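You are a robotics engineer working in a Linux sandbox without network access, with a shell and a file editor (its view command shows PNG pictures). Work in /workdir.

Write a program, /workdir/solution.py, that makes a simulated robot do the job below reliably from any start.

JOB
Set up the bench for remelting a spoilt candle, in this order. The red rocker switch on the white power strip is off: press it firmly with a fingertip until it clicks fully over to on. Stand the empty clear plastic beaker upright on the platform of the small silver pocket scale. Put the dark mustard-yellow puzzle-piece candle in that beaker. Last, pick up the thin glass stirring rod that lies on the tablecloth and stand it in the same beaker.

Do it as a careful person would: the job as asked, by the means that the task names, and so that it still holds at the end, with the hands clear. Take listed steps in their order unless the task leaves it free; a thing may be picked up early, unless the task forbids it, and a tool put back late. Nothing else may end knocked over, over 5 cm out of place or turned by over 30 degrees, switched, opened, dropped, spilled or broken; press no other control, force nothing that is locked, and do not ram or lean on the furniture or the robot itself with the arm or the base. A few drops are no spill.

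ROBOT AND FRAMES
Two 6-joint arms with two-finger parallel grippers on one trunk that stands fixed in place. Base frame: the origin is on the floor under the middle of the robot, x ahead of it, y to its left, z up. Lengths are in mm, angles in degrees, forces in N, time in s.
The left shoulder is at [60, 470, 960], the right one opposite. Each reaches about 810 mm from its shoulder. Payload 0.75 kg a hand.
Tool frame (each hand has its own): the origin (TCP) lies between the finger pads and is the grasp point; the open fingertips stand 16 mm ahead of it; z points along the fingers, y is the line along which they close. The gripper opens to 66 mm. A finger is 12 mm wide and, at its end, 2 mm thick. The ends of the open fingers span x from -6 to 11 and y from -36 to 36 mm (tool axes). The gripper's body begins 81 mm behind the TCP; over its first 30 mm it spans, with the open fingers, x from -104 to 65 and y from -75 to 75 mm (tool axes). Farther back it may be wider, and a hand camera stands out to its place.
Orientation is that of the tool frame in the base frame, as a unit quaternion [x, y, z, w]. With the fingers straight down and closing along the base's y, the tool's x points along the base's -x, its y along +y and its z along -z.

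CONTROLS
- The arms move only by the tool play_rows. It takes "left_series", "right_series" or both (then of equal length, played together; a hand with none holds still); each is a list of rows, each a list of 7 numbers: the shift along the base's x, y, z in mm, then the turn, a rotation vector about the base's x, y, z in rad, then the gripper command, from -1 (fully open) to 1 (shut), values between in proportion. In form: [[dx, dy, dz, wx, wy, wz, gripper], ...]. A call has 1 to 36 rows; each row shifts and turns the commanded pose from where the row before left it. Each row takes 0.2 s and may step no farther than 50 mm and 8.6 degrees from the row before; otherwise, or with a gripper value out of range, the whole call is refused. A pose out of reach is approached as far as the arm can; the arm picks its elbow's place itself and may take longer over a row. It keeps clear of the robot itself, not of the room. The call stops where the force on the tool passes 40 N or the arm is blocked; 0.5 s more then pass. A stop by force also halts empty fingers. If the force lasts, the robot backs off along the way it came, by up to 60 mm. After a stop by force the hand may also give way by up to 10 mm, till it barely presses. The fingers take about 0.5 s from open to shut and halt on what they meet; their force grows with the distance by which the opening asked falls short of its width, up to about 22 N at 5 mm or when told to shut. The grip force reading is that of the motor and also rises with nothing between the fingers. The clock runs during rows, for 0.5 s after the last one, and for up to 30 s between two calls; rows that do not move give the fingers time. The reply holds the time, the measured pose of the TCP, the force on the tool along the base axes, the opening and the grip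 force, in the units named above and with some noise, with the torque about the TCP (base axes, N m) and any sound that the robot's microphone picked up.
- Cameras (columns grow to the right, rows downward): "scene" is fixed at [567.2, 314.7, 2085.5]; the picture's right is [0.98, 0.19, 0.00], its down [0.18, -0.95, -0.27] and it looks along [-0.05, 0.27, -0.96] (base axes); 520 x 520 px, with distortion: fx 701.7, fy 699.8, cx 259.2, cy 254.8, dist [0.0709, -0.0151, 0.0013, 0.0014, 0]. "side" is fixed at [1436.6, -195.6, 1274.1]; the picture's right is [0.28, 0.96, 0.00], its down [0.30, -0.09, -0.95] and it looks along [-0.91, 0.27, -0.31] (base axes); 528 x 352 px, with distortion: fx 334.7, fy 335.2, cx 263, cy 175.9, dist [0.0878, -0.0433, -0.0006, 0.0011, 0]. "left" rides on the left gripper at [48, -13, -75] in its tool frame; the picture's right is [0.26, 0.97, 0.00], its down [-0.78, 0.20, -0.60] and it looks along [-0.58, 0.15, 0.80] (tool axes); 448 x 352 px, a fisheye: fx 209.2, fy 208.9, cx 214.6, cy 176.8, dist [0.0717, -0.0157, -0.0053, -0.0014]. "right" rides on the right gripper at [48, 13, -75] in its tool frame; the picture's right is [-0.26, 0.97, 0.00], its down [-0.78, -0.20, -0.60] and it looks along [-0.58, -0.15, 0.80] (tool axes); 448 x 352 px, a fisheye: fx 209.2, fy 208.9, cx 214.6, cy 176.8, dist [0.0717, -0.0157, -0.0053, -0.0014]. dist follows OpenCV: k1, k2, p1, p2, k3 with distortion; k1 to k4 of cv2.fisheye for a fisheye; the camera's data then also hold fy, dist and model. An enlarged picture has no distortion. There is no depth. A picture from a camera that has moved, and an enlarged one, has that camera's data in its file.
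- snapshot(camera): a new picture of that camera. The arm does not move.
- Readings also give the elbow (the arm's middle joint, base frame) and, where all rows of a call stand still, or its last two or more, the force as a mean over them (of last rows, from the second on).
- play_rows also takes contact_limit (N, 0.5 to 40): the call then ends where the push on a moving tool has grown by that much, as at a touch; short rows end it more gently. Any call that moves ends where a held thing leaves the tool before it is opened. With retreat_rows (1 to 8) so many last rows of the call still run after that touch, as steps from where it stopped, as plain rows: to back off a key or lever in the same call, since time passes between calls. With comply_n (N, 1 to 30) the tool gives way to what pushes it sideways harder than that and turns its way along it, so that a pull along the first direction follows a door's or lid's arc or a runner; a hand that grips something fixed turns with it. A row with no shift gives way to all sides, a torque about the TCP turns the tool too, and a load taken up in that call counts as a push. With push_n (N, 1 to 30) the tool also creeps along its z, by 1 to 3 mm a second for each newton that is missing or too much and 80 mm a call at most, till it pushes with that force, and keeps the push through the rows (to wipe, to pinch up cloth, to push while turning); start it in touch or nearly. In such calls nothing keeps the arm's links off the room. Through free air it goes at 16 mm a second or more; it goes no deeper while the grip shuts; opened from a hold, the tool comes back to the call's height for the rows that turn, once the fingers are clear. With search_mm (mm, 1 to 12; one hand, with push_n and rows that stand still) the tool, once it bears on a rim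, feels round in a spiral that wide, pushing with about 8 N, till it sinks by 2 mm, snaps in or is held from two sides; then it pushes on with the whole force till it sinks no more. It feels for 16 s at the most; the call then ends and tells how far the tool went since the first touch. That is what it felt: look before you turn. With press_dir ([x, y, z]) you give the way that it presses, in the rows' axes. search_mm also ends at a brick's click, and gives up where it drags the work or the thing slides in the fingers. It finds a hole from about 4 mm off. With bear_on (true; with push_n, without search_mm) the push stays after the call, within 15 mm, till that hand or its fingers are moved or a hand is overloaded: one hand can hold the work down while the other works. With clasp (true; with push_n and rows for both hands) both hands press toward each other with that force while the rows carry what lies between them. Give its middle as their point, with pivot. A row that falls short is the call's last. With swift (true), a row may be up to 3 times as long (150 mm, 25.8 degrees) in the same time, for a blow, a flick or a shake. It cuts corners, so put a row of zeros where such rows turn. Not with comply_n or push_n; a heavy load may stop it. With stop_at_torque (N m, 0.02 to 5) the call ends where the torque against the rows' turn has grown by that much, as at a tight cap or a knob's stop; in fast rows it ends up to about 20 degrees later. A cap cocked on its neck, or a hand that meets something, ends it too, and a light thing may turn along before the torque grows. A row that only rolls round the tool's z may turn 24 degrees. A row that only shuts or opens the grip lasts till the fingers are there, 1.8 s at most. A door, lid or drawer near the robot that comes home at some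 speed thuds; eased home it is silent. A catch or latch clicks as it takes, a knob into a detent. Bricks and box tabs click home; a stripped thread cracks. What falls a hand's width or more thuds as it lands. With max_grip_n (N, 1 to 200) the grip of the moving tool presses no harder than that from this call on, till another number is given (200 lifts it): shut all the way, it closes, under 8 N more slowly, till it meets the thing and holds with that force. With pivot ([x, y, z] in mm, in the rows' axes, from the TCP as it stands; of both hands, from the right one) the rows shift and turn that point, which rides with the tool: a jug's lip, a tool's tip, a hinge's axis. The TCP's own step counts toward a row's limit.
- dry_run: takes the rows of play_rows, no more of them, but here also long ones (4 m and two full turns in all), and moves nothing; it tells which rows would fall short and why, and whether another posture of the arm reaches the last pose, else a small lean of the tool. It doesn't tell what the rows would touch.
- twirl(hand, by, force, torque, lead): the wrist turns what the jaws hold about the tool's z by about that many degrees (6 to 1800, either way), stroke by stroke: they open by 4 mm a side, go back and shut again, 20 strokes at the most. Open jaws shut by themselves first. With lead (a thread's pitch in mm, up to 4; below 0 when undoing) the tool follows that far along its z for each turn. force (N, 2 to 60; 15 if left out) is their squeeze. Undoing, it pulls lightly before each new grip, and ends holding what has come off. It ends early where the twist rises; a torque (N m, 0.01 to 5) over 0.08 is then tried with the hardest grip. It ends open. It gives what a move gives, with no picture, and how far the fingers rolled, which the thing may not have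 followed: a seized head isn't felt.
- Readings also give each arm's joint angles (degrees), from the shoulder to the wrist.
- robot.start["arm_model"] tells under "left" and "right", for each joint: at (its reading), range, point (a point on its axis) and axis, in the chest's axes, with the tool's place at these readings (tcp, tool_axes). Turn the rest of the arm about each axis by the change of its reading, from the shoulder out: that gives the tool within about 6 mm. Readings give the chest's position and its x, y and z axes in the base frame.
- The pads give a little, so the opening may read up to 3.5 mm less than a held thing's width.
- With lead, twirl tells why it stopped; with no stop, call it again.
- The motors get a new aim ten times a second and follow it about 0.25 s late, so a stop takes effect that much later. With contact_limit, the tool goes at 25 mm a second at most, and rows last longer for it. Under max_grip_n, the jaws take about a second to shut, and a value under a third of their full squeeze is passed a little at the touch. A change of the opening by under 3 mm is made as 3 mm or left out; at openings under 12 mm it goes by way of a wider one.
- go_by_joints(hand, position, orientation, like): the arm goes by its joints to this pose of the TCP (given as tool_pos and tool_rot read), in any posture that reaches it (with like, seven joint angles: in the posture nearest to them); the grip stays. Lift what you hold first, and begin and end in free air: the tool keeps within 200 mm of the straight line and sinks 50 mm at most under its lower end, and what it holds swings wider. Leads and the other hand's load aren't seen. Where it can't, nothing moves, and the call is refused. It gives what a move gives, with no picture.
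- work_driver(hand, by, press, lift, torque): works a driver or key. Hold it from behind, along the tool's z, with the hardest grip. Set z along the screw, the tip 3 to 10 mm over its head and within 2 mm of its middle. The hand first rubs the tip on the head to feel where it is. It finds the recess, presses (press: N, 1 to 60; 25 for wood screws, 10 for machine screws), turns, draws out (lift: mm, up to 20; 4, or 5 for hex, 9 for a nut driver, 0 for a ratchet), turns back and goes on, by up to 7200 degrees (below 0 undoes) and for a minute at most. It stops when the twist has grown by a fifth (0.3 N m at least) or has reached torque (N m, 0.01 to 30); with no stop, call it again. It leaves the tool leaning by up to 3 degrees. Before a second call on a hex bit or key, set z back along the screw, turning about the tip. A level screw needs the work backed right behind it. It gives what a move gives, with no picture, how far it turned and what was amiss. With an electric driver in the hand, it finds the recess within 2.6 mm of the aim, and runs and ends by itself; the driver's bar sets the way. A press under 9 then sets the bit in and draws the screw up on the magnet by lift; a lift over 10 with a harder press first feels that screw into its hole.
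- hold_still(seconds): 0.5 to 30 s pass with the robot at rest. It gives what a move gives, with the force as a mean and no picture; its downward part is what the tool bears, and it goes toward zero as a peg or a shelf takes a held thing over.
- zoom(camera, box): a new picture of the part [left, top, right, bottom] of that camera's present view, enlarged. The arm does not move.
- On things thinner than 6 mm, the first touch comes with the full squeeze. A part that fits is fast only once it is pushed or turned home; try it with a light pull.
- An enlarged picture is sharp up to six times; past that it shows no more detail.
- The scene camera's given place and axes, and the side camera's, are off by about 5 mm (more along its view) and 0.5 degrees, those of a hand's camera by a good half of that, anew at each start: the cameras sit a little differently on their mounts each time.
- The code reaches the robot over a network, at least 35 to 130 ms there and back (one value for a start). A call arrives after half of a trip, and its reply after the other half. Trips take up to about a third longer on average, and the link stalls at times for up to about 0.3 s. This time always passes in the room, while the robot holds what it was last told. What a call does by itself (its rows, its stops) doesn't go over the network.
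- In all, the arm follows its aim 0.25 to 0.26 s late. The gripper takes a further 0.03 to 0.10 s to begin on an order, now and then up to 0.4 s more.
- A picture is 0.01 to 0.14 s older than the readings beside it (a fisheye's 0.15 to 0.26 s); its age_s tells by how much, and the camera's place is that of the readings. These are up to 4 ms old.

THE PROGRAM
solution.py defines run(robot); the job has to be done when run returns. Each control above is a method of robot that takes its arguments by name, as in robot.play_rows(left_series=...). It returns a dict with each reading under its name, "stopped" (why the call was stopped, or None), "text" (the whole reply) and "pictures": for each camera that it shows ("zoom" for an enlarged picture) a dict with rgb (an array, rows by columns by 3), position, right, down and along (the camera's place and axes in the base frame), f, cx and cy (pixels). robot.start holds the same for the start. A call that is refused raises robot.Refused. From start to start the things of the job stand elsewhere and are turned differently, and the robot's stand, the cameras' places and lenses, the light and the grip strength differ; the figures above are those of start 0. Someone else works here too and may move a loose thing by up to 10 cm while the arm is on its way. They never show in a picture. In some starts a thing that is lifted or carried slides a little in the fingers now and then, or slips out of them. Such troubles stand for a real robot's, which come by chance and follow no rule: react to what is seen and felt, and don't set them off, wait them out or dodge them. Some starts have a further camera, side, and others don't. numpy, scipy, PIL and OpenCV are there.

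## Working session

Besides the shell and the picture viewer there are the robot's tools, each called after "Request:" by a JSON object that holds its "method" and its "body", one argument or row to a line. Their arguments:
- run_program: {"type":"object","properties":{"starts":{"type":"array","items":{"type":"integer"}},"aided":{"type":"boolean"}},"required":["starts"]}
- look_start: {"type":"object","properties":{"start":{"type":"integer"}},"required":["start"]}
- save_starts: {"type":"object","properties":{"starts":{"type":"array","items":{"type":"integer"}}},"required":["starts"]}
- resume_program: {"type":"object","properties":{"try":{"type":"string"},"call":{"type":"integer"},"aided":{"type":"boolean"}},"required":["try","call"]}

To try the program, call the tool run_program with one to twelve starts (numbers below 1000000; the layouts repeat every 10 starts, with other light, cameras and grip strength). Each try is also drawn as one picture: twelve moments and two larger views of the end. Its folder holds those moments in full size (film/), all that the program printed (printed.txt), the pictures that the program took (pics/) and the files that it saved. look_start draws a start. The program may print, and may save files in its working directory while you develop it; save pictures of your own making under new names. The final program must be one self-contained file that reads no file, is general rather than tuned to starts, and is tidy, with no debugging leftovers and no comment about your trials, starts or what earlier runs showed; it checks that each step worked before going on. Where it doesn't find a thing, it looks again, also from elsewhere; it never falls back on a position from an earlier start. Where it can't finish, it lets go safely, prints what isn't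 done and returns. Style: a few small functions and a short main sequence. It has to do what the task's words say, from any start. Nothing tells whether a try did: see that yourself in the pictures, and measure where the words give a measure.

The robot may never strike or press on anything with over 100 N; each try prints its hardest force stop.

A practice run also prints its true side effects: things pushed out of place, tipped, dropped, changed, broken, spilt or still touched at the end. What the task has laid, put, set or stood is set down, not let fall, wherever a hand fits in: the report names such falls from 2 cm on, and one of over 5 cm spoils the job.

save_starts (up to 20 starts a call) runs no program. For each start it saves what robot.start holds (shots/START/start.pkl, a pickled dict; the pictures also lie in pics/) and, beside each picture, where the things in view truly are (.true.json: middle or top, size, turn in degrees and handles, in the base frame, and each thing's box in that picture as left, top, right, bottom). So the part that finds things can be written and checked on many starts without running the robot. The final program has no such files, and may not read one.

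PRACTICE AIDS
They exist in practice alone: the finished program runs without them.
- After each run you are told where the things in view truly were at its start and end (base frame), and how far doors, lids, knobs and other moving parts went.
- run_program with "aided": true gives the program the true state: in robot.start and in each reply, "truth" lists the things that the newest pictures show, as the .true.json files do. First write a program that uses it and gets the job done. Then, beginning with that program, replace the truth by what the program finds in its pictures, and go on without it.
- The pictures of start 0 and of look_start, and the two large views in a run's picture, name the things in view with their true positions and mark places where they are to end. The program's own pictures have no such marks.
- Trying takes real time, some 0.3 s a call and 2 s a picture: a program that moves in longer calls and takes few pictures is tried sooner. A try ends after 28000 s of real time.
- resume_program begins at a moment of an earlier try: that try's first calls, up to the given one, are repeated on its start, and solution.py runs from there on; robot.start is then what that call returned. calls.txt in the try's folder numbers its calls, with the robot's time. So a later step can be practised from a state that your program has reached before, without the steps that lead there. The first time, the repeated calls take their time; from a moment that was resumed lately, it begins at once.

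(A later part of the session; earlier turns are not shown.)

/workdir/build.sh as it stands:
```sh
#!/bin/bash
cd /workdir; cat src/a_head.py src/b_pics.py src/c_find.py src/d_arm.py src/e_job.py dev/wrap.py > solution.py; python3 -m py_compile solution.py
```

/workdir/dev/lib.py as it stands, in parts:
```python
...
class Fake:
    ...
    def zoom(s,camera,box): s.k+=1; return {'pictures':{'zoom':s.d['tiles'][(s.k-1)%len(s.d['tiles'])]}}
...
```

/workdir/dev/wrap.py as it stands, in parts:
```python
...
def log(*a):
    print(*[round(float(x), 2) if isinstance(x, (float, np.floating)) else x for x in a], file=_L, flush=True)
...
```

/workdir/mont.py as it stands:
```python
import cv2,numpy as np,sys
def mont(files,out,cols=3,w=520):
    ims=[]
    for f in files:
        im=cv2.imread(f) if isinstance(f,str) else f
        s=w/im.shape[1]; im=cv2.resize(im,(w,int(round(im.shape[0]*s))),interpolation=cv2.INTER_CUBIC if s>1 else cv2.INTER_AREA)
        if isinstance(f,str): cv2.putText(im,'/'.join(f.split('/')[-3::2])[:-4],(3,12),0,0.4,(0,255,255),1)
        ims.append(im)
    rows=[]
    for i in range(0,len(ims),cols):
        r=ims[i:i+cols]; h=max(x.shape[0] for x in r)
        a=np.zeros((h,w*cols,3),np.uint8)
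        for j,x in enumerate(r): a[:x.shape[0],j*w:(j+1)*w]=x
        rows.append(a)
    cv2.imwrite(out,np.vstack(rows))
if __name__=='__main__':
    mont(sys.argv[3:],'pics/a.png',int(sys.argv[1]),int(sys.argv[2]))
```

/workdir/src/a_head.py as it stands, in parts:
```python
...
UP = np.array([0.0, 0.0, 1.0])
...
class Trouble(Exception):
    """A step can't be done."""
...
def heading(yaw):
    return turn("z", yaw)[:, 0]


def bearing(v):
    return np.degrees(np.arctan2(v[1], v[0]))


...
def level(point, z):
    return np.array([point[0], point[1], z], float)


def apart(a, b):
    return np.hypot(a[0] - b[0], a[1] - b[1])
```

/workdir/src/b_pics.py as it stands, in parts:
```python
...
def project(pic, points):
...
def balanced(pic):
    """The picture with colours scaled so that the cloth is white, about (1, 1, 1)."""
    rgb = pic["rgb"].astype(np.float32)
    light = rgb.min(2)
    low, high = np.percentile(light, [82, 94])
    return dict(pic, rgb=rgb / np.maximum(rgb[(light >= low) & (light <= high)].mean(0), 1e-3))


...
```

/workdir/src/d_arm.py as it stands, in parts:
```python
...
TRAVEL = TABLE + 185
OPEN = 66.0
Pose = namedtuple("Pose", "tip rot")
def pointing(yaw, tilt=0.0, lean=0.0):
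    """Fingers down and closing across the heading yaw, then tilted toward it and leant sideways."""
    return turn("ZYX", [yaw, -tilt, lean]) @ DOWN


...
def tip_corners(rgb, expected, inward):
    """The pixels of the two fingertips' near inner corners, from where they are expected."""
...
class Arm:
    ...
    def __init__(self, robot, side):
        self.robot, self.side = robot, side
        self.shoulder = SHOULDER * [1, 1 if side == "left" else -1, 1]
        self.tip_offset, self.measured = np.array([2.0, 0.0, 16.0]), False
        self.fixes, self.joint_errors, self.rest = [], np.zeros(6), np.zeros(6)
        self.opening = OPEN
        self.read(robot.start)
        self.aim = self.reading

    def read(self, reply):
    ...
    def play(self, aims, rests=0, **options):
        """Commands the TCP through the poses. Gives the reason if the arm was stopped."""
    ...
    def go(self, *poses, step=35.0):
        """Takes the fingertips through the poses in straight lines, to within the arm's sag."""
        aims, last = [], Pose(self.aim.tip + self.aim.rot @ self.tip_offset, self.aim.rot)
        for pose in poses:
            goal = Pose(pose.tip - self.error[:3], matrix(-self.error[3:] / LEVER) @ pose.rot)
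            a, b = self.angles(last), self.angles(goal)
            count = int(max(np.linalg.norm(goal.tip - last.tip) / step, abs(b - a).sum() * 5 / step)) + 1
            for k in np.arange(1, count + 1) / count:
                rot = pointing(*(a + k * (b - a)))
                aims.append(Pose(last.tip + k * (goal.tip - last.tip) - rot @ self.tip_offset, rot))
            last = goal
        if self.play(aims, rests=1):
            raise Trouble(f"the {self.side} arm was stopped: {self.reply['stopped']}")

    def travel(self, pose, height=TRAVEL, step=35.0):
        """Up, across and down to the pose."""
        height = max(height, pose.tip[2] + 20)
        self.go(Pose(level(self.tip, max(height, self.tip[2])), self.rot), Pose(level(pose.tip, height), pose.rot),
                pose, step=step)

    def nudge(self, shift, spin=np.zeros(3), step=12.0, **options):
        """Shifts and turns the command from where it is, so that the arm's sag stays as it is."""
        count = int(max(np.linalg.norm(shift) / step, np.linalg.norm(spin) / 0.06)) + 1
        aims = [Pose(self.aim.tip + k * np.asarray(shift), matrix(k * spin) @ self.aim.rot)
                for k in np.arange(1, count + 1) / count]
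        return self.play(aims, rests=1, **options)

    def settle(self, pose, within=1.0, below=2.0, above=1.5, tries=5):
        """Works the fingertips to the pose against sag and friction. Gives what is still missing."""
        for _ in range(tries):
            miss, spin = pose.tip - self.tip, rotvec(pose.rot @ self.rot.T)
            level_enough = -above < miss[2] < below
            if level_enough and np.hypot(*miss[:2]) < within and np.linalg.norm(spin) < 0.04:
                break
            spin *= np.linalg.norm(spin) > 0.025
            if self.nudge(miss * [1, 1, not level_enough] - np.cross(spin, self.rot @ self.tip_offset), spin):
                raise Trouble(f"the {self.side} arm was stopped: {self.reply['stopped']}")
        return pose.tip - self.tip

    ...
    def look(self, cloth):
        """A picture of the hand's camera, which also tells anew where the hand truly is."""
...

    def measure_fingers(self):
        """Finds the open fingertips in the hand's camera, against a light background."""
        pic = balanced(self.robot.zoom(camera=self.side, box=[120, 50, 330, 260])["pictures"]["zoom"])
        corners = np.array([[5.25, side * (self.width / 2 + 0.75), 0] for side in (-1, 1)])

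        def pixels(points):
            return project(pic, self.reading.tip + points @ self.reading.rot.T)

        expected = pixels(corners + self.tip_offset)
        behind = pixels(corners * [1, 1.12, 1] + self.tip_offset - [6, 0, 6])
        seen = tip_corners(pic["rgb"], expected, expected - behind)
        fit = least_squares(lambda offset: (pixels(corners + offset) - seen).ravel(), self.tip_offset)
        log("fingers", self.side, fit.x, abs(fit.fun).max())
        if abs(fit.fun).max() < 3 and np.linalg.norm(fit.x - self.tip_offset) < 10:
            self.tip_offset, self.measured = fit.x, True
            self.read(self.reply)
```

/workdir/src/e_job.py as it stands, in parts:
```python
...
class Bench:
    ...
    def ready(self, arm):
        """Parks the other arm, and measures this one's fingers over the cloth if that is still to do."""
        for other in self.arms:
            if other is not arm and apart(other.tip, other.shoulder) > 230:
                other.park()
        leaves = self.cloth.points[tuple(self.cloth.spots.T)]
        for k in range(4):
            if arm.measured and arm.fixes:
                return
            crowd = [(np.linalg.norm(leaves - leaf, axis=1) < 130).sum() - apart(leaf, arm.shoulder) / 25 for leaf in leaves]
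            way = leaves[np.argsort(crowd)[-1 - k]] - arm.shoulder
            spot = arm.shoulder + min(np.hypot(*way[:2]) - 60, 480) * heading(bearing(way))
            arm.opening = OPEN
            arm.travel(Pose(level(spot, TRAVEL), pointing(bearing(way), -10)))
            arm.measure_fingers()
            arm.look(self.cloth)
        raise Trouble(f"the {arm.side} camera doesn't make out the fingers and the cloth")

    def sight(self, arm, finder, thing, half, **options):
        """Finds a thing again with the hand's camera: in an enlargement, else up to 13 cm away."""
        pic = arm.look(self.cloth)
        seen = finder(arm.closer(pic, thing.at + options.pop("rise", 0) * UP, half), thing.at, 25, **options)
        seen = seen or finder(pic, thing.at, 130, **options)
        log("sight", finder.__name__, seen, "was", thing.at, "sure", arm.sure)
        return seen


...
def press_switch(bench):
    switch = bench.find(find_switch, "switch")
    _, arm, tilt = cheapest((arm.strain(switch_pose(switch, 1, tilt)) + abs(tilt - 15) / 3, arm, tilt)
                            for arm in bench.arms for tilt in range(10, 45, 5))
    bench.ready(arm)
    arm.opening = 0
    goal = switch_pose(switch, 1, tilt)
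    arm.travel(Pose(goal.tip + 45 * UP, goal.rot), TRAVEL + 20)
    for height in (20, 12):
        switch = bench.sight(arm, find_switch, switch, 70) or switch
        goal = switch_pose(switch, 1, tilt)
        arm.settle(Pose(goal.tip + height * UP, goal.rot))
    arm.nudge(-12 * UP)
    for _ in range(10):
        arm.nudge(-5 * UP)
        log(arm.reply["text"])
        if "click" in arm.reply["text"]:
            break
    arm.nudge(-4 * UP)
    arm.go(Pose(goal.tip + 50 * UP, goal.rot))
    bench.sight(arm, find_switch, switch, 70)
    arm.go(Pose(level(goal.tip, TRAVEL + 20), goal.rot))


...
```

```bash
cd /workdir && cat runs/010_start1/log.txt
```

```text
  #1 t=3 l n=12 tip [ 242.   450.9 1099.1] lag [ 2.2 -0.1  4.1] ang [ 0.1 -0.6 -0.6] F [10.2 -1.9  8.7] w 66.1 
  #2 t=7 r n=14 tip [ 240.3 -450.7 1101.3] lag [0.4 0.2 6.3] ang [-0.1 -0.3  0.9] F [9.1 1.7 9.2] w 66.1 
found switch Thing(at=array([523.7, 265.7, 793. ]), yaw=360.0, score=0.5860451238545766)
  #13 t=12 l n=6 tip [209.3 443.5 953.9] lag [-0.5  0.2  9. ] ang [-9.7 -9.1 -0.9] F [-0.5  0.   7. ] w 66.1 
fingers left [ 6.7 -2.9 15.7] 1.65
  look #16 sure=False jump [0. 0. 0.] [0. 0. 0.] tip [204.3 441.4 955. ] q [9.0, -30.5, 0.0, 136.4, 0.8, 83.2, -1.0]
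  #17 t=16 l n=12 tip [496.7 285.8 948. ] lag [-1.6  0.6  2.9] ang [-22.4 -10.1  -1.1] F [-9.3  4.4  1.2] w 66.1 
fingers left [ 5.5  3.8 31.2] 17.66
  look #20 sure=False jump [0. 0. 0.] [0. 0. 0.] tip [496.7 285.8 948. ] q [22.0, 34.4, 0.0, 58.5, 1.1, 97.3, -0.3]
  #21 t=18 l n=4 tip [473.4 227.5 949.7] lag [-0.4  0.8  4.7] ang [-30.3  -9.8  -0.7] F [ 4.9 -2.3  7.6] w 66.1 
fingers left [ 8.7  1.2 26.6] 23.55
  look #24 sure=True jump [ 8.9 -4.4 -4.8] [-1.3 -3.2  3.8] tip [482.3 223.1 944.9] q [29.7, 35.5, 0.0, 56.1, 0.7, 98.2, -0.5]
  #25 t=22 l n=13 tip [528.5 257.6 850.6] lag [-1.3 -0.   5.2] ang [-0.3 15.1 -2. ] F [ 3.8 -2.3  5.8] w 0.0 
  look #27 sure=True jump [-0.2  3.   2.8] [-0.2  0.2 -0.3] tip [528.3 260.6 853.4] q [25.9, 28.9, 0.0, 87.0, -5.9, 53.1, 24.5]
sight find_switch Thing(at=array([523.8, 266.9, 793. ]), yaw=2.602562189102173, score=0.6708637088285254) was [523.7 265.7 793. ] sure True
  #29 t=24 l n=4 tip [529.2 260.5 815.2] lag [-0.9  2.   5. ] ang [ 2.7 14.8 -0.2] F [ 1.5 -0.1  6.5] w 0.0 
  #30 t=25 l n=1 tip [528.7 259.9 814.4] lag [-1.4  2.8  4.2] ang [ 2.7 14.7 -0.2] F [-1.8  1.1  4.9] w 0.0 
  look #32 sure=True jump [-0.6 -0.4 -0.3] [ 0.1 -0.1  0. ] tip [528.1 259.5 814.2] q [27.0, 33.4, 0.0, 87.3, -9.9, 50.2, 31.9]
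sight find_switch Thing(at=array([523.8, 266.4, 793. ]), yaw=180.0, score=0.6442325473768998) was [523.8 266.9 793. ] sure True
  #35 t=36 l n=52 tip [517.1 283.2 800.7] lag [-1.  -0.8  1.4] ang [156.3  10.3   2.5] F [ 9.4 -3.7  2.5] w 0.0 
  #36 t=37 l n=7 tip [516.6 284.3 799.3] lag [-4.6 11.9 -7.3] ang [156.8  10.5   3. ] F [ 6.3 -2.3  1.2] w 0.0 
  #37 t=38 l n=7 tip [516.7 284.9 799.4] lag [ -8.   25.1 -16. ] ang [156.9  10.5   3. ] F [-6.9  2.9 -0.1] w 0.0 
  #38 t=39 l n=7 tip [516.7 286.7 800.8] lag [-11.2  40.2 -23.2] ang [157.5  10.9   3.6] F [-13.5   5.1   0. ] w 0.0 
  #39 t=39 l n=7 tip [517.2 287.4 800.6] lag [-13.9  56.  -30.7] ang [157.6  10.9   3.6] F [-6.9  1.9  1.4] w 0.0 
  #40 t=41 l n=2 tip [519.9 287.1 794.9] lag [-11.5  55.7 -24.6] ang [157.8  10.2   3.6] F [ 4.5 -2.2  5.7] w 0.0 
  #41 t=42 l n=1 tip [520.  287.1 789.8] lag [-11.4  55.7 -24.7] ang [157.8  10.2   3.6] F [ 5.8 -1.6  6. ] w 0.0 
time: 41.7
left_tool_pos: [506.8, 286.0, 809.3]
left_tool_rot: [0.968, -0.22, -0.122, 0.011]
left_contact_force: [5.8, -1.6, 6.0]
left_torque: [0.23, 0.41, -0.26]
left_grip_width: 0.0
left_finger_force: 17.2
left_joint angles: [21.0, 45.9, 0.0, 68.3, 3.3, 79.5, 174.4]
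left_elbow: [299.9, 378.1, 1125.9]
right_tool_pos: [241.9, -451.6, 1116.6]
right_tool_rot: [0.002, 1.0, 0.009, 0.0]
right_contact_force: [2.6, 0.1, 1.4]
right_torque: [-0.04, 0.07, -0.02]
right_grip_width: 66.1
right_finger_force: 0.0
right_joint angles: [4.7, -32.1, 0.0, 108.5, 1.0, 103.6, 5.1]
right_elbow: [-48.9, -478.9, 1246.0]
left joints allow a turn about the tool's z of: [350.0, 0.0]
chest position: [-0.0, 0.2, 959.9]
chest axes: [[1.0, 0.0, 0.0], [0.0, 1.0, 0.0], [0.0, 0.0, 1.0]]
  #42 t=43 l n=1 tip [520.4 287.2 788.8] lag [-11.   55.8 -20.7] ang [157.9  10.1   3.6] F [ 4.  -0.4 11.2] w 0.0 
time: 42.6
left_tool_pos: [507.2, 286.1, 808.3]
left_tool_rot: [0.968, -0.219, -0.121, 0.011]
left_contact_force: [4.0, -0.4, 11.2]
left_torque: [0.14, 0.37, -0.26]
left_grip_width: 0.0
left_finger_force: 17.0
left_joint angles: [21.0, 45.9, 0.0, 68.4, 3.3, 79.3, 174.4]
left_elbow: [299.9, 378.1, 1125.9]
right_tool_pos: [241.9, -451.6, 1116.6]
right_tool_rot: [0.002, 1.0, 0.009, 0.0]
right_contact_force: [2.2, 0.7, 1.0]
right_torque: [-0.04, 0.06, -0.04]
right_grip_width: 66.1
right_finger_force: 0.0
right_joint angles: [4.7, -32.1, 0.0, 108.5, 1.0, 103.6, 5.1]
right_elbow: [-48.9, -478.9, 1246.0]
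left joints allow a turn about the tool's z of: [350.0, 0.0]
chest position: [-0.2, 0.2, 959.9]
chest axes: [[1.0, 0.0, 0.0002], [0.0, 1.0, 0.0001], [-0.0002, -0.0001, 1.0]]
  #43 t=44 l n=1 tip [520.8 287.1 788.9] lag [-10.6  55.7 -15.7] ang [157.9  10.    3.7] F [-8.3  3.6 15.8] w 0.0 
time: 43.7
left_tool_pos: [507.6, 286.0, 808.3]
left_tool_rot: [0.968, -0.219, -0.121, 0.012]
left_contact_force: [-8.3, 3.6, 15.8]
left_torque: [0.09, -0.02, -0.22]
left_grip_width: 0.0
left_finger_force: 16.8
left_joint angles: [21.0, 45.9, 0.0, 68.4, 3.4, 79.2, 174.5]
left_elbow: [299.9, 378.1, 1125.9]
right_tool_pos: [241.9, -451.6, 1116.6]
right_tool_rot: [0.002, 1.0, 0.009, 0.0]
right_contact_force: [3.3, 0.6, 1.4]
right_torque: [-0.04, 0.07, 0.03]
right_grip_width: 66.1
right_finger_force: 0.1
right_joint angles: [4.7, -32.1, 0.0, 108.5, 1.0, 103.6, 5.1]
right_elbow: [-48.9, -478.9, 1246.0]
left joints allow a turn about the tool's z of: [350.0, 0.0]
chest position: [-0.3, 0.1, 959.9]
chest axes: [[1.0, 0.0, 0.0004], [0.0, 1.0, 0.0001], [-0.0004, -0.0001, 1.0]]
  #44 t=45 l n=1 tip [521.1 287.  788.7] lag [-10.3  55.6 -10.9] ang [158.    9.9   3.8] F [ 2.3  0.4 23.6] w 0.0 
time: 44.6
left_tool_pos: [507.9, 285.9, 808.1]
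left_tool_rot: [0.968, -0.218, -0.12, 0.013]
left_contact_force: [2.3, 0.4, 23.6]
left_torque: [0.19, 0.35, -0.23]
left_grip_width: 0.0
left_finger_force: 16.7
left_joint angles: [21.0, 45.9, 0.0, 68.5, 3.4, 79.0, 174.5]
left_elbow: [299.9, 378.1, 1125.9]
right_tool_pos: [241.9, -451.6, 1116.6]
right_tool_rot: [0.002, 1.0, 0.009, 0.0]
right_contact_force: [3.0, 0.5, 1.7]
right_torque: [-0.02, 0.06, -0.05]
right_grip_width: 66.1
right_finger_force: 0.1
right_joint angles: [4.7, -32.1, 0.0, 108.5, 1.0, 103.6, 5.1]
right_elbow: [-48.9, -478.9, 1246.0]
left joints allow a turn about the tool's z of: [350.0, 0.0]
chest position: [-0.5, 0.1, 959.9]
chest axes: [[1.0, 0.0, 0.0006], [0.0, 1.0, 0.0001], [-0.0006, -0.0001, 1.0]]
  #45 t=46 l n=1 tip [522.  286.7 788.5] lag [-9.5 55.3 -6.2] ang [158.1   9.6   3.7] F [-3.5  1.9 28.2] w 0.0 
time: 45.6
left_tool_pos: [508.7, 285.6, 807.8]
left_tool_rot: [0.969, -0.218, -0.117, 0.013]
left_contact_force: [-3.5, 1.9, 28.2]
left_torque: [0.18, 0.34, -0.21]
left_grip_width: 0.0
left_finger_force: 17.0
left_joint angles: [21.0, 45.9, 0.0, 68.5, 3.5, 78.7, 174.5]
left_elbow: [299.9, 378.1, 1125.9]
right_tool_pos: [241.9, -451.6, 1116.7]
right_tool_rot: [0.002, 1.0, 0.009, 0.0]
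right_contact_force: [3.3, 1.2, 0.5]
right_torque: [-0.03, 0.05, -0.05]
right_grip_width: 66.1
right_finger_force: 0.0
right_joint angles: [4.7, -32.1, 0.0, 108.5, 1.0, 103.6, 5.1]
right_elbow: [-48.9, -478.9, 1246.0]
left joints allow a turn about the tool's z of: [350.0, 0.0]
chest position: [-0.6, 0.1, 960.0]
chest axes: [[1.0, 0.0, 0.0007], [0.0, 1.0, 0.0001], [-0.0007, -0.0001, 1.0]]
  #46 t=47 l n=1 tip [522.5 286.2 788.6] lag [-9.1 54.8 -1.1] ang [158.1   9.5   3.7] F [-6.   3.1 34.5] w 0.0 
time: 46.6
left_tool_pos: [509.1, 285.1, 807.9]
left_tool_rot: [0.969, -0.218, -0.116, 0.013]
left_contact_force: [-6.0, 3.1, 34.5]
left_torque: [0.16, 0.32, -0.19]
left_grip_width: 0.0
left_finger_force: 16.8
left_joint angles: [21.0, 45.9, 0.0, 68.5, 3.5, 78.5, 174.5]
left_elbow: [299.9, 378.1, 1125.9]
right_tool_pos: [241.9, -451.6, 1116.7]
right_tool_rot: [0.002, 1.0, 0.009, 0.0]
right_contact_force: [2.5, 0.1, 0.5]
right_torque: [-0.03, 0.05, -0.08]
right_grip_width: 66.1
right_finger_force: 0.0
right_joint angles: [4.7, -32.1, 0.0, 108.5, 1.0, 103.6, 5.1]
right_elbow: [-48.9, -478.9, 1246.0]
left joints allow a turn about the tool's z of: [350.0, 0.0]
chest position: [-0.8, 0.1, 960.0]
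chest axes: [[1.0, 0.0, 0.0009], [0.0, 1.0, 0.0002], [-0.0009, -0.0002, 1.0]]
  #47 t=48 l n=1 tip [523.7 285.9 788.6] lag [-8.  54.6  3.8] ang [158.1   9.1   3.7] F [-5.4  3.  38.8] w 0.0 
time: 47.6
left_tool_pos: [510.2, 284.9, 807.8]
left_tool_rot: [0.969, -0.218, -0.113, 0.014]
left_contact_force: [-5.4, 3.0, 38.8]
left_torque: [0.17, 0.35, -0.2]
left_grip_width: 0.0
left_finger_force: 16.7
left_joint angles: [20.9, 45.8, 0.0, 68.5, 3.5, 78.2, 174.5]
left_elbow: [299.9, 378.1, 1125.9]
right_tool_pos: [241.9, -451.6, 1116.7]
right_tool_rot: [0.002, 1.0, 0.009, 0.0]
right_contact_force: [2.2, 0.6, 1.1]
right_torque: [-0.01, 0.0, 0.0]
right_grip_width: 66.1
right_finger_force: 0.0
right_joint angles: [4.7, -32.1, 0.0, 108.5, 1.0, 103.6, 5.1]
right_elbow: [-48.9, -478.9, 1246.0]
left joints allow a turn about the tool's z of: [350.0, 0.0]
chest position: [-0.9, -0.0, 960.0]
chest axes: [[1.0, 0.0, 0.0011], [0.0, 1.0, 0.0002], [-0.0011, -0.0002, 1.0]]
  #48 t=48 l n=1 tip [524.1 284.5 788.8] lag [0. 0. 0.] ang [157.9   8.8   3.8] F [-7.4  3.3 -1.2] w 0.0 stopped in row 2 (left hand): the force on the tool passed its limit at 48 N (the readings are from after the stop); the commanded pose is now the measured one
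time: 48.5
left_tool_pos: [510.5, 283.6, 807.9]
left_tool_rot: [0.969, -0.22, -0.111, 0.015]
left_contact_force: [-7.4, 3.3, -1.2]
left_torque: [-0.24, -0.41, 0.05]
left_grip_width: 0.0
left_finger_force: 0.1
left_joint angles: [21.1, 45.8, 0.0, 68.5, 3.6, 78.1, 174.4]
left_elbow: [299.9, 378.1, 1125.9]
right_tool_pos: [241.8, -451.6, 1116.7]
right_tool_rot: [0.002, 1.0, 0.009, 0.0]
right_contact_force: [2.6, 0.2, 4.2]
right_torque: [-0.05, 0.41, -0.04]
right_grip_width: 66.1
right_finger_force: 0.0
right_joint angles: [4.7, -32.1, 0.0, 108.5, 1.0, 103.5, 5.1]
right_elbow: [-48.9, -478.9, 1246.0]
left joints allow a turn about the tool's z of: [350.0, 0.0]
chest position: [-0.0, 0.2, 960.0]
chest axes: [[1.0, -0.0001, 0.0], [0.0001, 1.0, 0.0], [0.0, 0.0, 1.0]]
stops so far: 1, the hardest at 48 N
stopped in row 2 (left hand): the force on the tool passed its limit at 48 N (the readings are from after the stop); the commanded pose is now the measured one
  #49 t=50 l n=1 tip [523.8 284.8 789. ] lag [-0.3  0.3  5.3] ang [158.    9.    3.7] F [-9.6  3.9  2.3] w 0.0 
time: 49.5
left_tool_pos: [510.2, 283.9, 808.2]
left_tool_rot: [0.969, -0.219, -0.112, 0.014]
left_contact_force: [-9.6, 3.9, 2.3]
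left_torque: [0.02, 0.37, 0.03]
left_grip_width: 0.0
left_finger_force: 0.0
left_joint angles: [21.0, 45.8, 0.0, 68.4, 3.5, 78.2, 174.4]
left_elbow: [299.9, 378.1, 1125.9]
right_tool_pos: [241.8, -451.6, 1116.6]
right_tool_rot: [0.002, 1.0, 0.009, 0.0]
right_contact_force: [2.9, 0.7, 3.6]
right_torque: [-0.05, 0.4, 0.0]
right_grip_width: 66.1
right_finger_force: 0.1
right_joint angles: [4.7, -32.1, 0.0, 108.5, 1.0, 103.5, 5.1]
right_elbow: [-48.9, -478.9, 1246.0]
left joints allow a turn about the tool's z of: [350.0, 0.0]
chest position: [-0.0, 0.2, 960.0]
chest axes: [[1.0, 0.0, 0.0], [0.0, 1.0, 0.0], [0.0, 0.0, 1.0]]
stops so far: 1, the hardest at 48 N
  #50 t=50 l n=1 tip [525.6 284.4 788.9] lag [ 1.4 -0.2 10. ] ang [158.    8.5   3.6] F [-2.   1.6  7.6] w 0.0 
time: 50.5
left_tool_pos: [511.9, 283.4, 807.9]
left_tool_rot: [0.97, -0.219, -0.108, 0.014]
left_contact_force: [-2.0, 1.6, 7.6]
left_torque: [0.09, 0.45, -0.01]
left_grip_width: 0.0
left_finger_force: 0.0
left_joint angles: [21.0, 45.8, 0.0, 68.5, 3.5, 77.7, 174.4]
left_elbow: [299.9, 378.1, 1125.9]
right_tool_pos: [241.8, -451.6, 1116.5]
right_tool_rot: [0.002, 1.0, 0.009, 0.0]
right_contact_force: [2.7, 0.2, 3.9]
right_torque: [-0.05, 0.42, -0.05]
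right_grip_width: 66.1
right_finger_force: 0.1
right_joint angles: [4.7, -32.1, 0.0, 108.5, 1.0, 103.5, 5.1]
right_elbow: [-48.9, -478.9, 1246.0]
left joints allow a turn about the tool's z of: [350.0, 0.0]
chest position: [-0.1, 0.2, 960.0]
chest axes: [[1.0, 0.0, 0.0001], [0.0, 1.0, 0.0], [-0.0001, 0.0, 1.0]]
stops so far: 1, the hardest at 48 N
  #51 t=52 l n=1 tip [526.  284.1 788.7] lag [ 1.7 -0.4 13.8] ang [158.    8.4   3.7] F [-5.3  1.6 13.4] w 0.0 
  #53 t=63 l n=50 tip [519.2 275.5 849.3] lag [0.9 1.5 4.6] ang [-179.3   14.6   -0.4] F [-24.6   9.6  -0.4] w 0.0 
  look #55 sure=True jump [-10.   -3.4   0. ] [-0.   0.4  0.1] tip [509.2 272.2 849.3] q [21.8, 45.7, 0.0, 57.4, 4.9, 94.2, -161.7]
sight find_switch Thing(at=array([528.8, 263.4, 793. ]), yaw=360.0, score=0.6460146799317018) was [523.8 266.4 793. ] sure True
  #57 t=65 l n=4 tip [522.2 273.  958.4] lag [ 4.3 -1.8 -6.4] ang [-180.    15.8   -0.7] F [23.1 -9.4  5.9] w 0.0 
found scale Thing(at=array([513.7,  23.2, 777. ]), yaw=181, score=0.9209463000297546)
found beaker Thing(at=array([ 408.7, -101.8,  760. ]), yaw=0, score=0.5498468)
plan 15.61 left 35 1 -48.62 -44.56
  #58 t=69 l n=25 tip [522.7 258.1 964.9] lag [ 80.2 338.   71.6] ang [-173.7   15.3   -0.5] F [-8.9  2.7 -0.2] w 28.1 
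  look #60 sure=False jump [0. 0. 0.] [0. 0. 0.] tip [522.7 258.1 964.9] q [22.2, 56.6, 0.0, 14.0, 7.6, 126.0, -151.8]
sight find_beaker None was [ 408.7 -101.8  760. ] sure False
Traceback (most recent call last):
  File "solution.py", line 763, in run
    _run(_Proxy(robot))
    ~~~~^^^^^^^^^^^^^^^
  File "solution.py", line 724, in run
    move_beaker(bench)
    ~~~~~~~~~~~^^^^^^^
  File "solution.py", line 699, in move_beaker
    grasp = wall_pinch(beaker.at, yaw, tilt, side)
                       ^^^^^^^^^
AttributeError: 'NoneType' object has no attribute 'at'
```

```bash
cd /workdir && ls runs/010_start1/pics | tr '\n' ' ' && python3 mont.py 5 400 $(ls runs/010_start1/pics/*.png | tail -n +15 | head -10)
```

```text
000_left.json 000_left.png 000_right.json 000_right.png 000_scene.json 000_scene.png 000_side.json 000_side.png 004_scene.json 004_scene.png 005_zoom.json 005_zoom.png 006_zoom.json 006_zoom.png 007_zoom.json 007_zoom.png 008_zoom.json 008_zoom.png 009_zoom.json 009_zoom.png 010_zoom.json 010_zoom.png 011_zoom.json 011_zoom.png 012_zoom.json 012_zoom.png 013_zoom.json 013_zoom.png 016_zoom.json 016_zoom.png 017_left.json 017_left.png 019_zoom.json 019_zoom.png 020_left.json 020_left.png 023_zoom.json 023_zoom.png 024_left.json 024_left.png 026_left.json 026_left.png 027_zoom.json 027_zoom.png 031_left.json 031_left.png 032_zoom.json 032_zoom.png 058_left.json 058_left.png 059_zoom.json 059_zoom.png 063_left.json 063_left.png 064_zoom.json 064_zoom.png 
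```

View /workdir/pics/a.png

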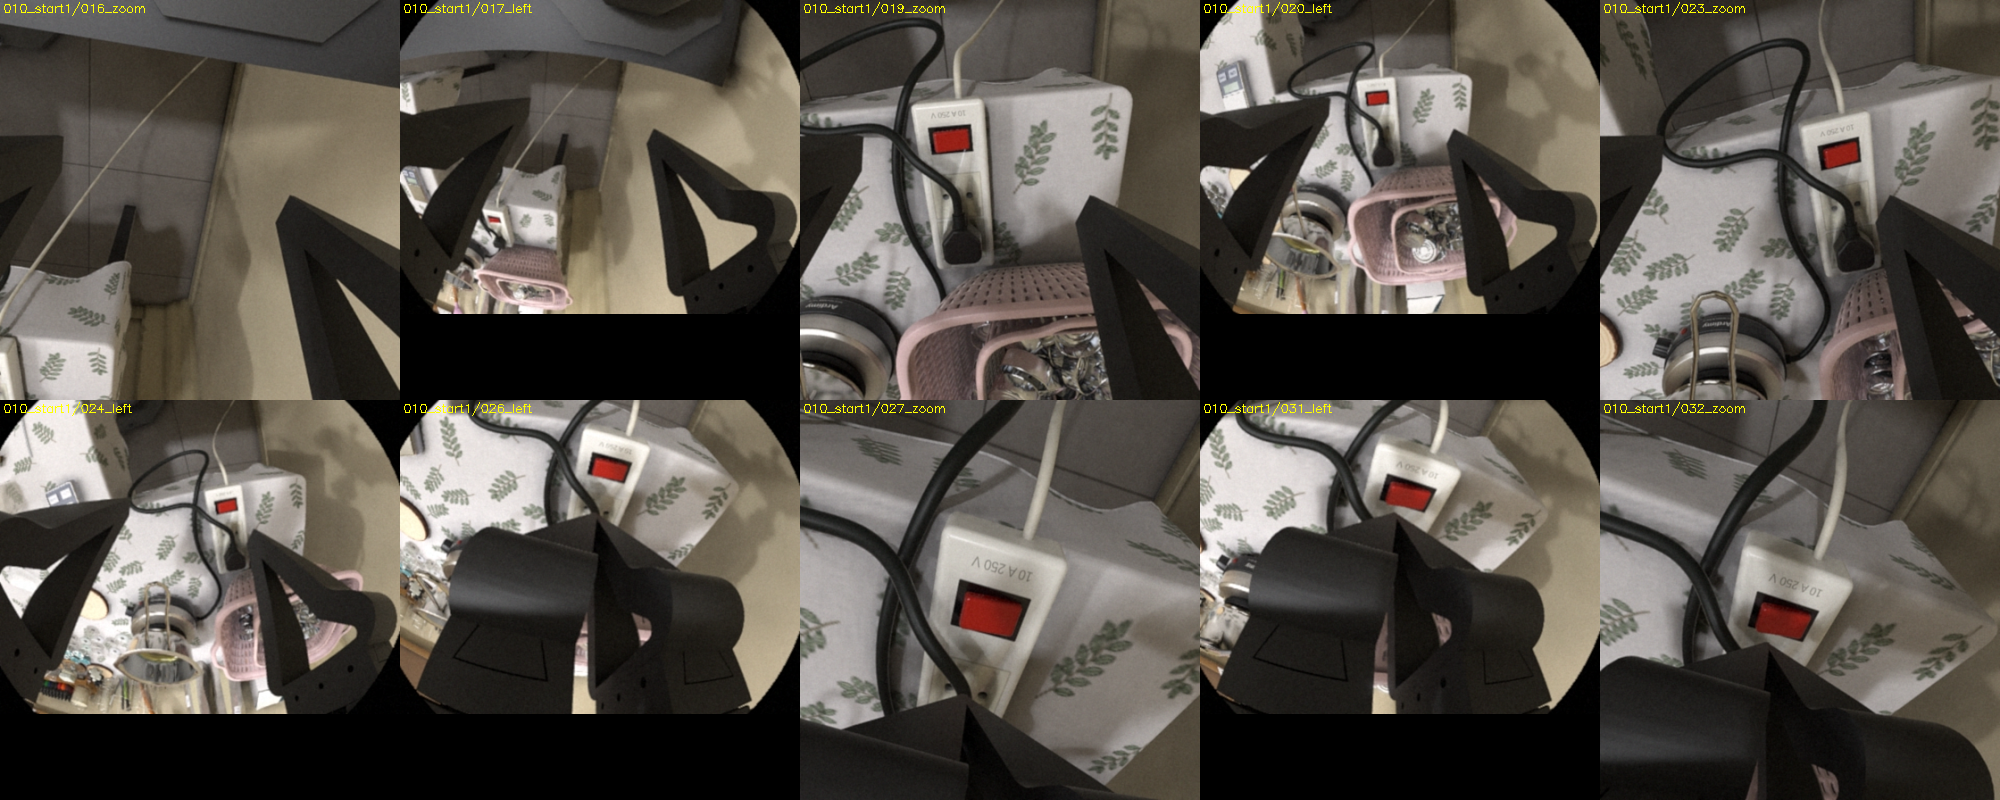

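```bash
cd /workdir && python3 - <<'E'
p='src/d_arm.py'; s=open(p).read()
s=s.replace('''        if self.play(aims, rests=1):
            raise Trouble(f"the {self.side} arm was stopped: {self.reply['stopped']}")
''','''        self.play(aims, rests=1)
        self.check()

    def check(self):
        if self.reply["stopped"]:
            raise Trouble(f"the {self.side} arm was stopped ({self.reply['stopped']})")
        if np.linalg.norm(self.aim.tip - self.reading.tip) > 40:
            self.aim = self.reading
            raise Trouble(f"the {self.side} arm fell short")
''')
s=s.replace('''            if self.nudge(miss * [1, 1, not level_enough] - np.cross(spin, self.rot @ self.tip_offset), spin):
                raise Trouble(f"the {self.side} arm was stopped: {self.reply['stopped']}")
''','''            self.nudge(miss * [1, 1, not level_enough] - np.cross(spin, self.rot @ self.tip_offset), spin)
            self.check()
''')
a=s.index('    def measure_fingers')
s=s[:a]+'''    def measure_fingers(self):
        """Finds the open fingertips in the hand's camera: they stay dark while the background changes."""
        pic = balanced(self.robot.zoom(camera=self.side, box=[120, 50, 330, 260])["pictures"]["zoom"])
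        self.backdrop = np.maximum(self.backdrop, pic["rgb"])
        corners = np.array([[5.25, side * (self.width / 2 + 0.75), 0] for side in (-1, 1)])

        def pixels(points):
            return project(pic, self.reading.tip + points @ self.reading.rot.T)

        expected = pixels(corners + self.tip_offset)
        behind = pixels(corners * [1, 1.12, 1] + self.tip_offset - [6, 0, 6])
        seen = tip_corners(self.backdrop, expected, expected - behind)
        fit = least_squares(lambda offset: (pixels(corners + offset) - seen).ravel(), self.tip_offset)
        log("fingers", self.side, fit.x, abs(fit.fun).max())
        change = np.linalg.norm(fit.x - self.tip_offset)
        if abs(fit.fun).max() < 4 and change < 11:
            self.tip_offset, self.measured = fit.x, change < 1
            self.read(self.reply)


'''
s=s.replace("self.tip_offset, self.measured = np.array([2.0, 0.0, 16.0]), False","self.tip_offset, self.backdrop, self.measured = np.array([2.0, 0.0, 16.0]), 0, False")
open(p,'w').write(s)
p='src/e_job.py'; s=open(p).read()
a=s.index('        leaves = self.cloth.points'); b=s.index('    def sight')
s=s[:a]+'''        leaves = self.cloth.points[tuple(self.cloth.spots.T)]
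        best = max(leaves, key=lambda leaf: (np.linalg.norm(leaves - leaf, axis=1) < 130).sum()
                   - max(apart(leaf, arm.shoulder) - 560, 0) / 20)
        for swing, roll in ((0, 0), (3, 25), (-3, -25), (7, 0), (-7, 0), (0, 50)):
            if not (arm.measured and arm.fixes):
                yaw = bearing(best - arm.shoulder) + swing
                spot = arm.shoulder + np.clip(apart(best, arm.shoulder) - 90, 350, 500) * heading(yaw)
                arm.opening = OPEN
                arm.travel(Pose(level(spot, TRAVEL), pointing(yaw + roll)), 0)
                arm.measure_fingers()
                arm.look(self.cloth)
        if not (arm.measured and arm.fixes):
            raise Trouble(f"the {arm.side} camera doesn't make out the fingers and the cloth")

'''+s[b:]
s=s.replace('''        switch = bench.sight(arm, find_switch, switch, 70) or switch
''','''        switch = switch._replace(at=(bench.sight(arm, find_switch, switch, 70) or switch).at)
''').replace('''        log(arm.reply["text"])
        if "click" in arm.reply["text"]:
''','''        if "click" in arm.reply["text"]:
            log(arm.reply["text"][-300:], arm.reply.keys())
''').replace('''    arm.go(Pose(goal.tip + 50 * UP, goal.rot))''','''    arm.go(Pose(goal.tip + 60 * UP, goal.rot))''')
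open(p,'w').write(s)
p='src/d_arm.py'; s=open(p).read()
s=s.replace('''        height = max(height, pose.tip[2] + 20)
''','''        height = max(height, pose.tip[2])
''')
open(p,'w').write(s)
E
./build.sh
```

```text
(no output)
```

Request:
{"method": "run_program", "body": {
  "starts": [1],
  "aided": true
}}

```text
start 1: the program ran to its end; ended at 66 s after 62 calls; force stops 0; side effects: none; picture: runs/011_start1/film.png
truly, at the start (base frame, mm): power strip switch middle [519.0, 263.0, 790.0], turned to -12.0 degrees (shut -12.0, open 12.0); plastic beaker middle [398.0, -105.0, 805.0], turned -34.0 degrees; scale platform top [504.0, 20.0, 777.0], turned -90.0 degrees; puzzle piece candle middle [312.0, -108.0, 782.0], turned 60.0 degrees; glass stirring rod middle [275.0, -20.0, 762.0], turned -90.0 degrees; wax beaker top [398.0, -105.0, 764.0], turned -34.0 degrees; tare key middle [440.0, 6.0, 775.0], slid to -0.0 (shut 0.0, open 2.0); scale power key middle [440.0, 34.0, 775.0], slid to -0.0 (shut 0.0, open 2.0); pocket scale middle [480.0, 20.0, 768.0], turned -90.0 degrees; paper tissue middle [573.0, -187.0, 762.0], its own corners [[595.0, -142.0, 760.0], [591.0, -141.0, 761.0], [590.0, -141.0, 761.0], [594.0, -143.0, 762.0]], 29% lying open; paper tissue middle [574.0, -202.0, 765.0], its own corners [[588.0, -154.0, 762.0], [584.0, -153.0, 762.0], [584.0, -154.0, 763.0], [588.0, -155.0, 764.0]], 28% lying open; paper tissue middle [581.0, -213.0, 767.0], its own corners [[585.0, -164.0, 766.0], [581.0, -164.0, 766.0], [581.0, -164.0, 767.0], [585.0, -164.0, 767.0]], 29% lying open; hot plate cord middle [538.0, 207.0, 749.0]; power strip middle [563.0, 263.0, 774.0], turned -90.0 degrees; hot plate plug middle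 [600.0, 263.0, 790.0], turned -90.0 degrees; wood slice coaster middle [664.0, -51.0, 765.0], turned -50.0 degrees
truly, at the end (base frame, mm): power strip switch middle [518.0, 263.0, 790.0], turned to 12.0 degrees (shut -12.0, open 12.0); plastic beaker middle [519.0, 18.0, 822.0], turned -17.0 degrees; scale platform top [504.0, 20.0, 777.0], turned -90.0 degrees; puzzle piece candle middle [312.0, -108.0, 782.0], turned 60.0 degrees; glass stirring rod middle [275.0, -20.0, 762.0], turned -90.0 degrees; wax beaker top [519.0, 18.0, 781.0], turned -17.0 degrees; melting pot middle [682.0, 124.0, 864.0], turned -109.0 degrees; pocket scale middle [480.0, 20.0, 768.0], turned -90.0 degrees; scale power key middle [440.0, 34.0, 775.0], slid to -0.0 (shut 0.0, open 2.0); tare key middle [440.0, 6.0, 775.0], slid to -0.0 (shut 0.0, open 2.0); heat dial middle [686.0, 50.0, 782.0], turned to 0.0 degrees (shut 0.0, open 180.0); wood slice coaster middle [664.0, -51.0, 765.0], turned -50.0 degrees; hot plate middle [730.0, 110.0, 796.0], turned -90.0 degrees; hot plate plug middle [599.0, 263.0, 790.0], turned -90.0 degrees; empty tealight tin middle [701.0, 295.0, 872.0], turned -80.0 degrees; empty tealight tin middle [675.0, 306.0, 868.0], turned -93.0 degrees
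truly, parts that move: power strip switch turns from -12 (shut) to 12 (open) degrees: -12 at the start, -12 to 12 on the way, 12 at the end; tare key slides from 0 (shut) to 2 (open) mm: -0 at the start, -0 to -0 on the way, -0 at the end; scale power key slides from 0 (shut) to 2 (open) mm: -0 at the start, -0 to -0 on the way, -0 at the end; heat dial turns from 0 (shut) to 180 (open) degrees: 0 at the start, 0 to 0 on the way, 0 at the end
~^^^^^^^^^^^^^^^^^^^^^^^^^^^^^^^^^^^^^^^^^^^^^^^^^^^^^^^^^^^^^^^^
  File "solution.py", line 501, in travel
    self.go(Pose(level(self.tip, max(height, self.tip[2])), self.rot), Pose(level(pose.tip, height), pose.rot),
    ~~~~~~~^^^^^^^^^^^^^^^^^^^^^^^^^^^^^^^^^^^^^^^^^^^^^^^^^^^^^^^^^^^^^^^^^^^^^^^^^^^^^^^^^^^^^^^^^^^^^^^^^^^^
            pose, step=step)
            ^^^^^^^^^^^^^^^^
  File "solution.py", line 489, in go
    self.check()
    ~~~~~~~~~~^^
  File "solution.py", line 496, in check
    raise Trouble(f"the {self.side} arm fell short")
<run_path>.Trouble: the left arm fell short
```

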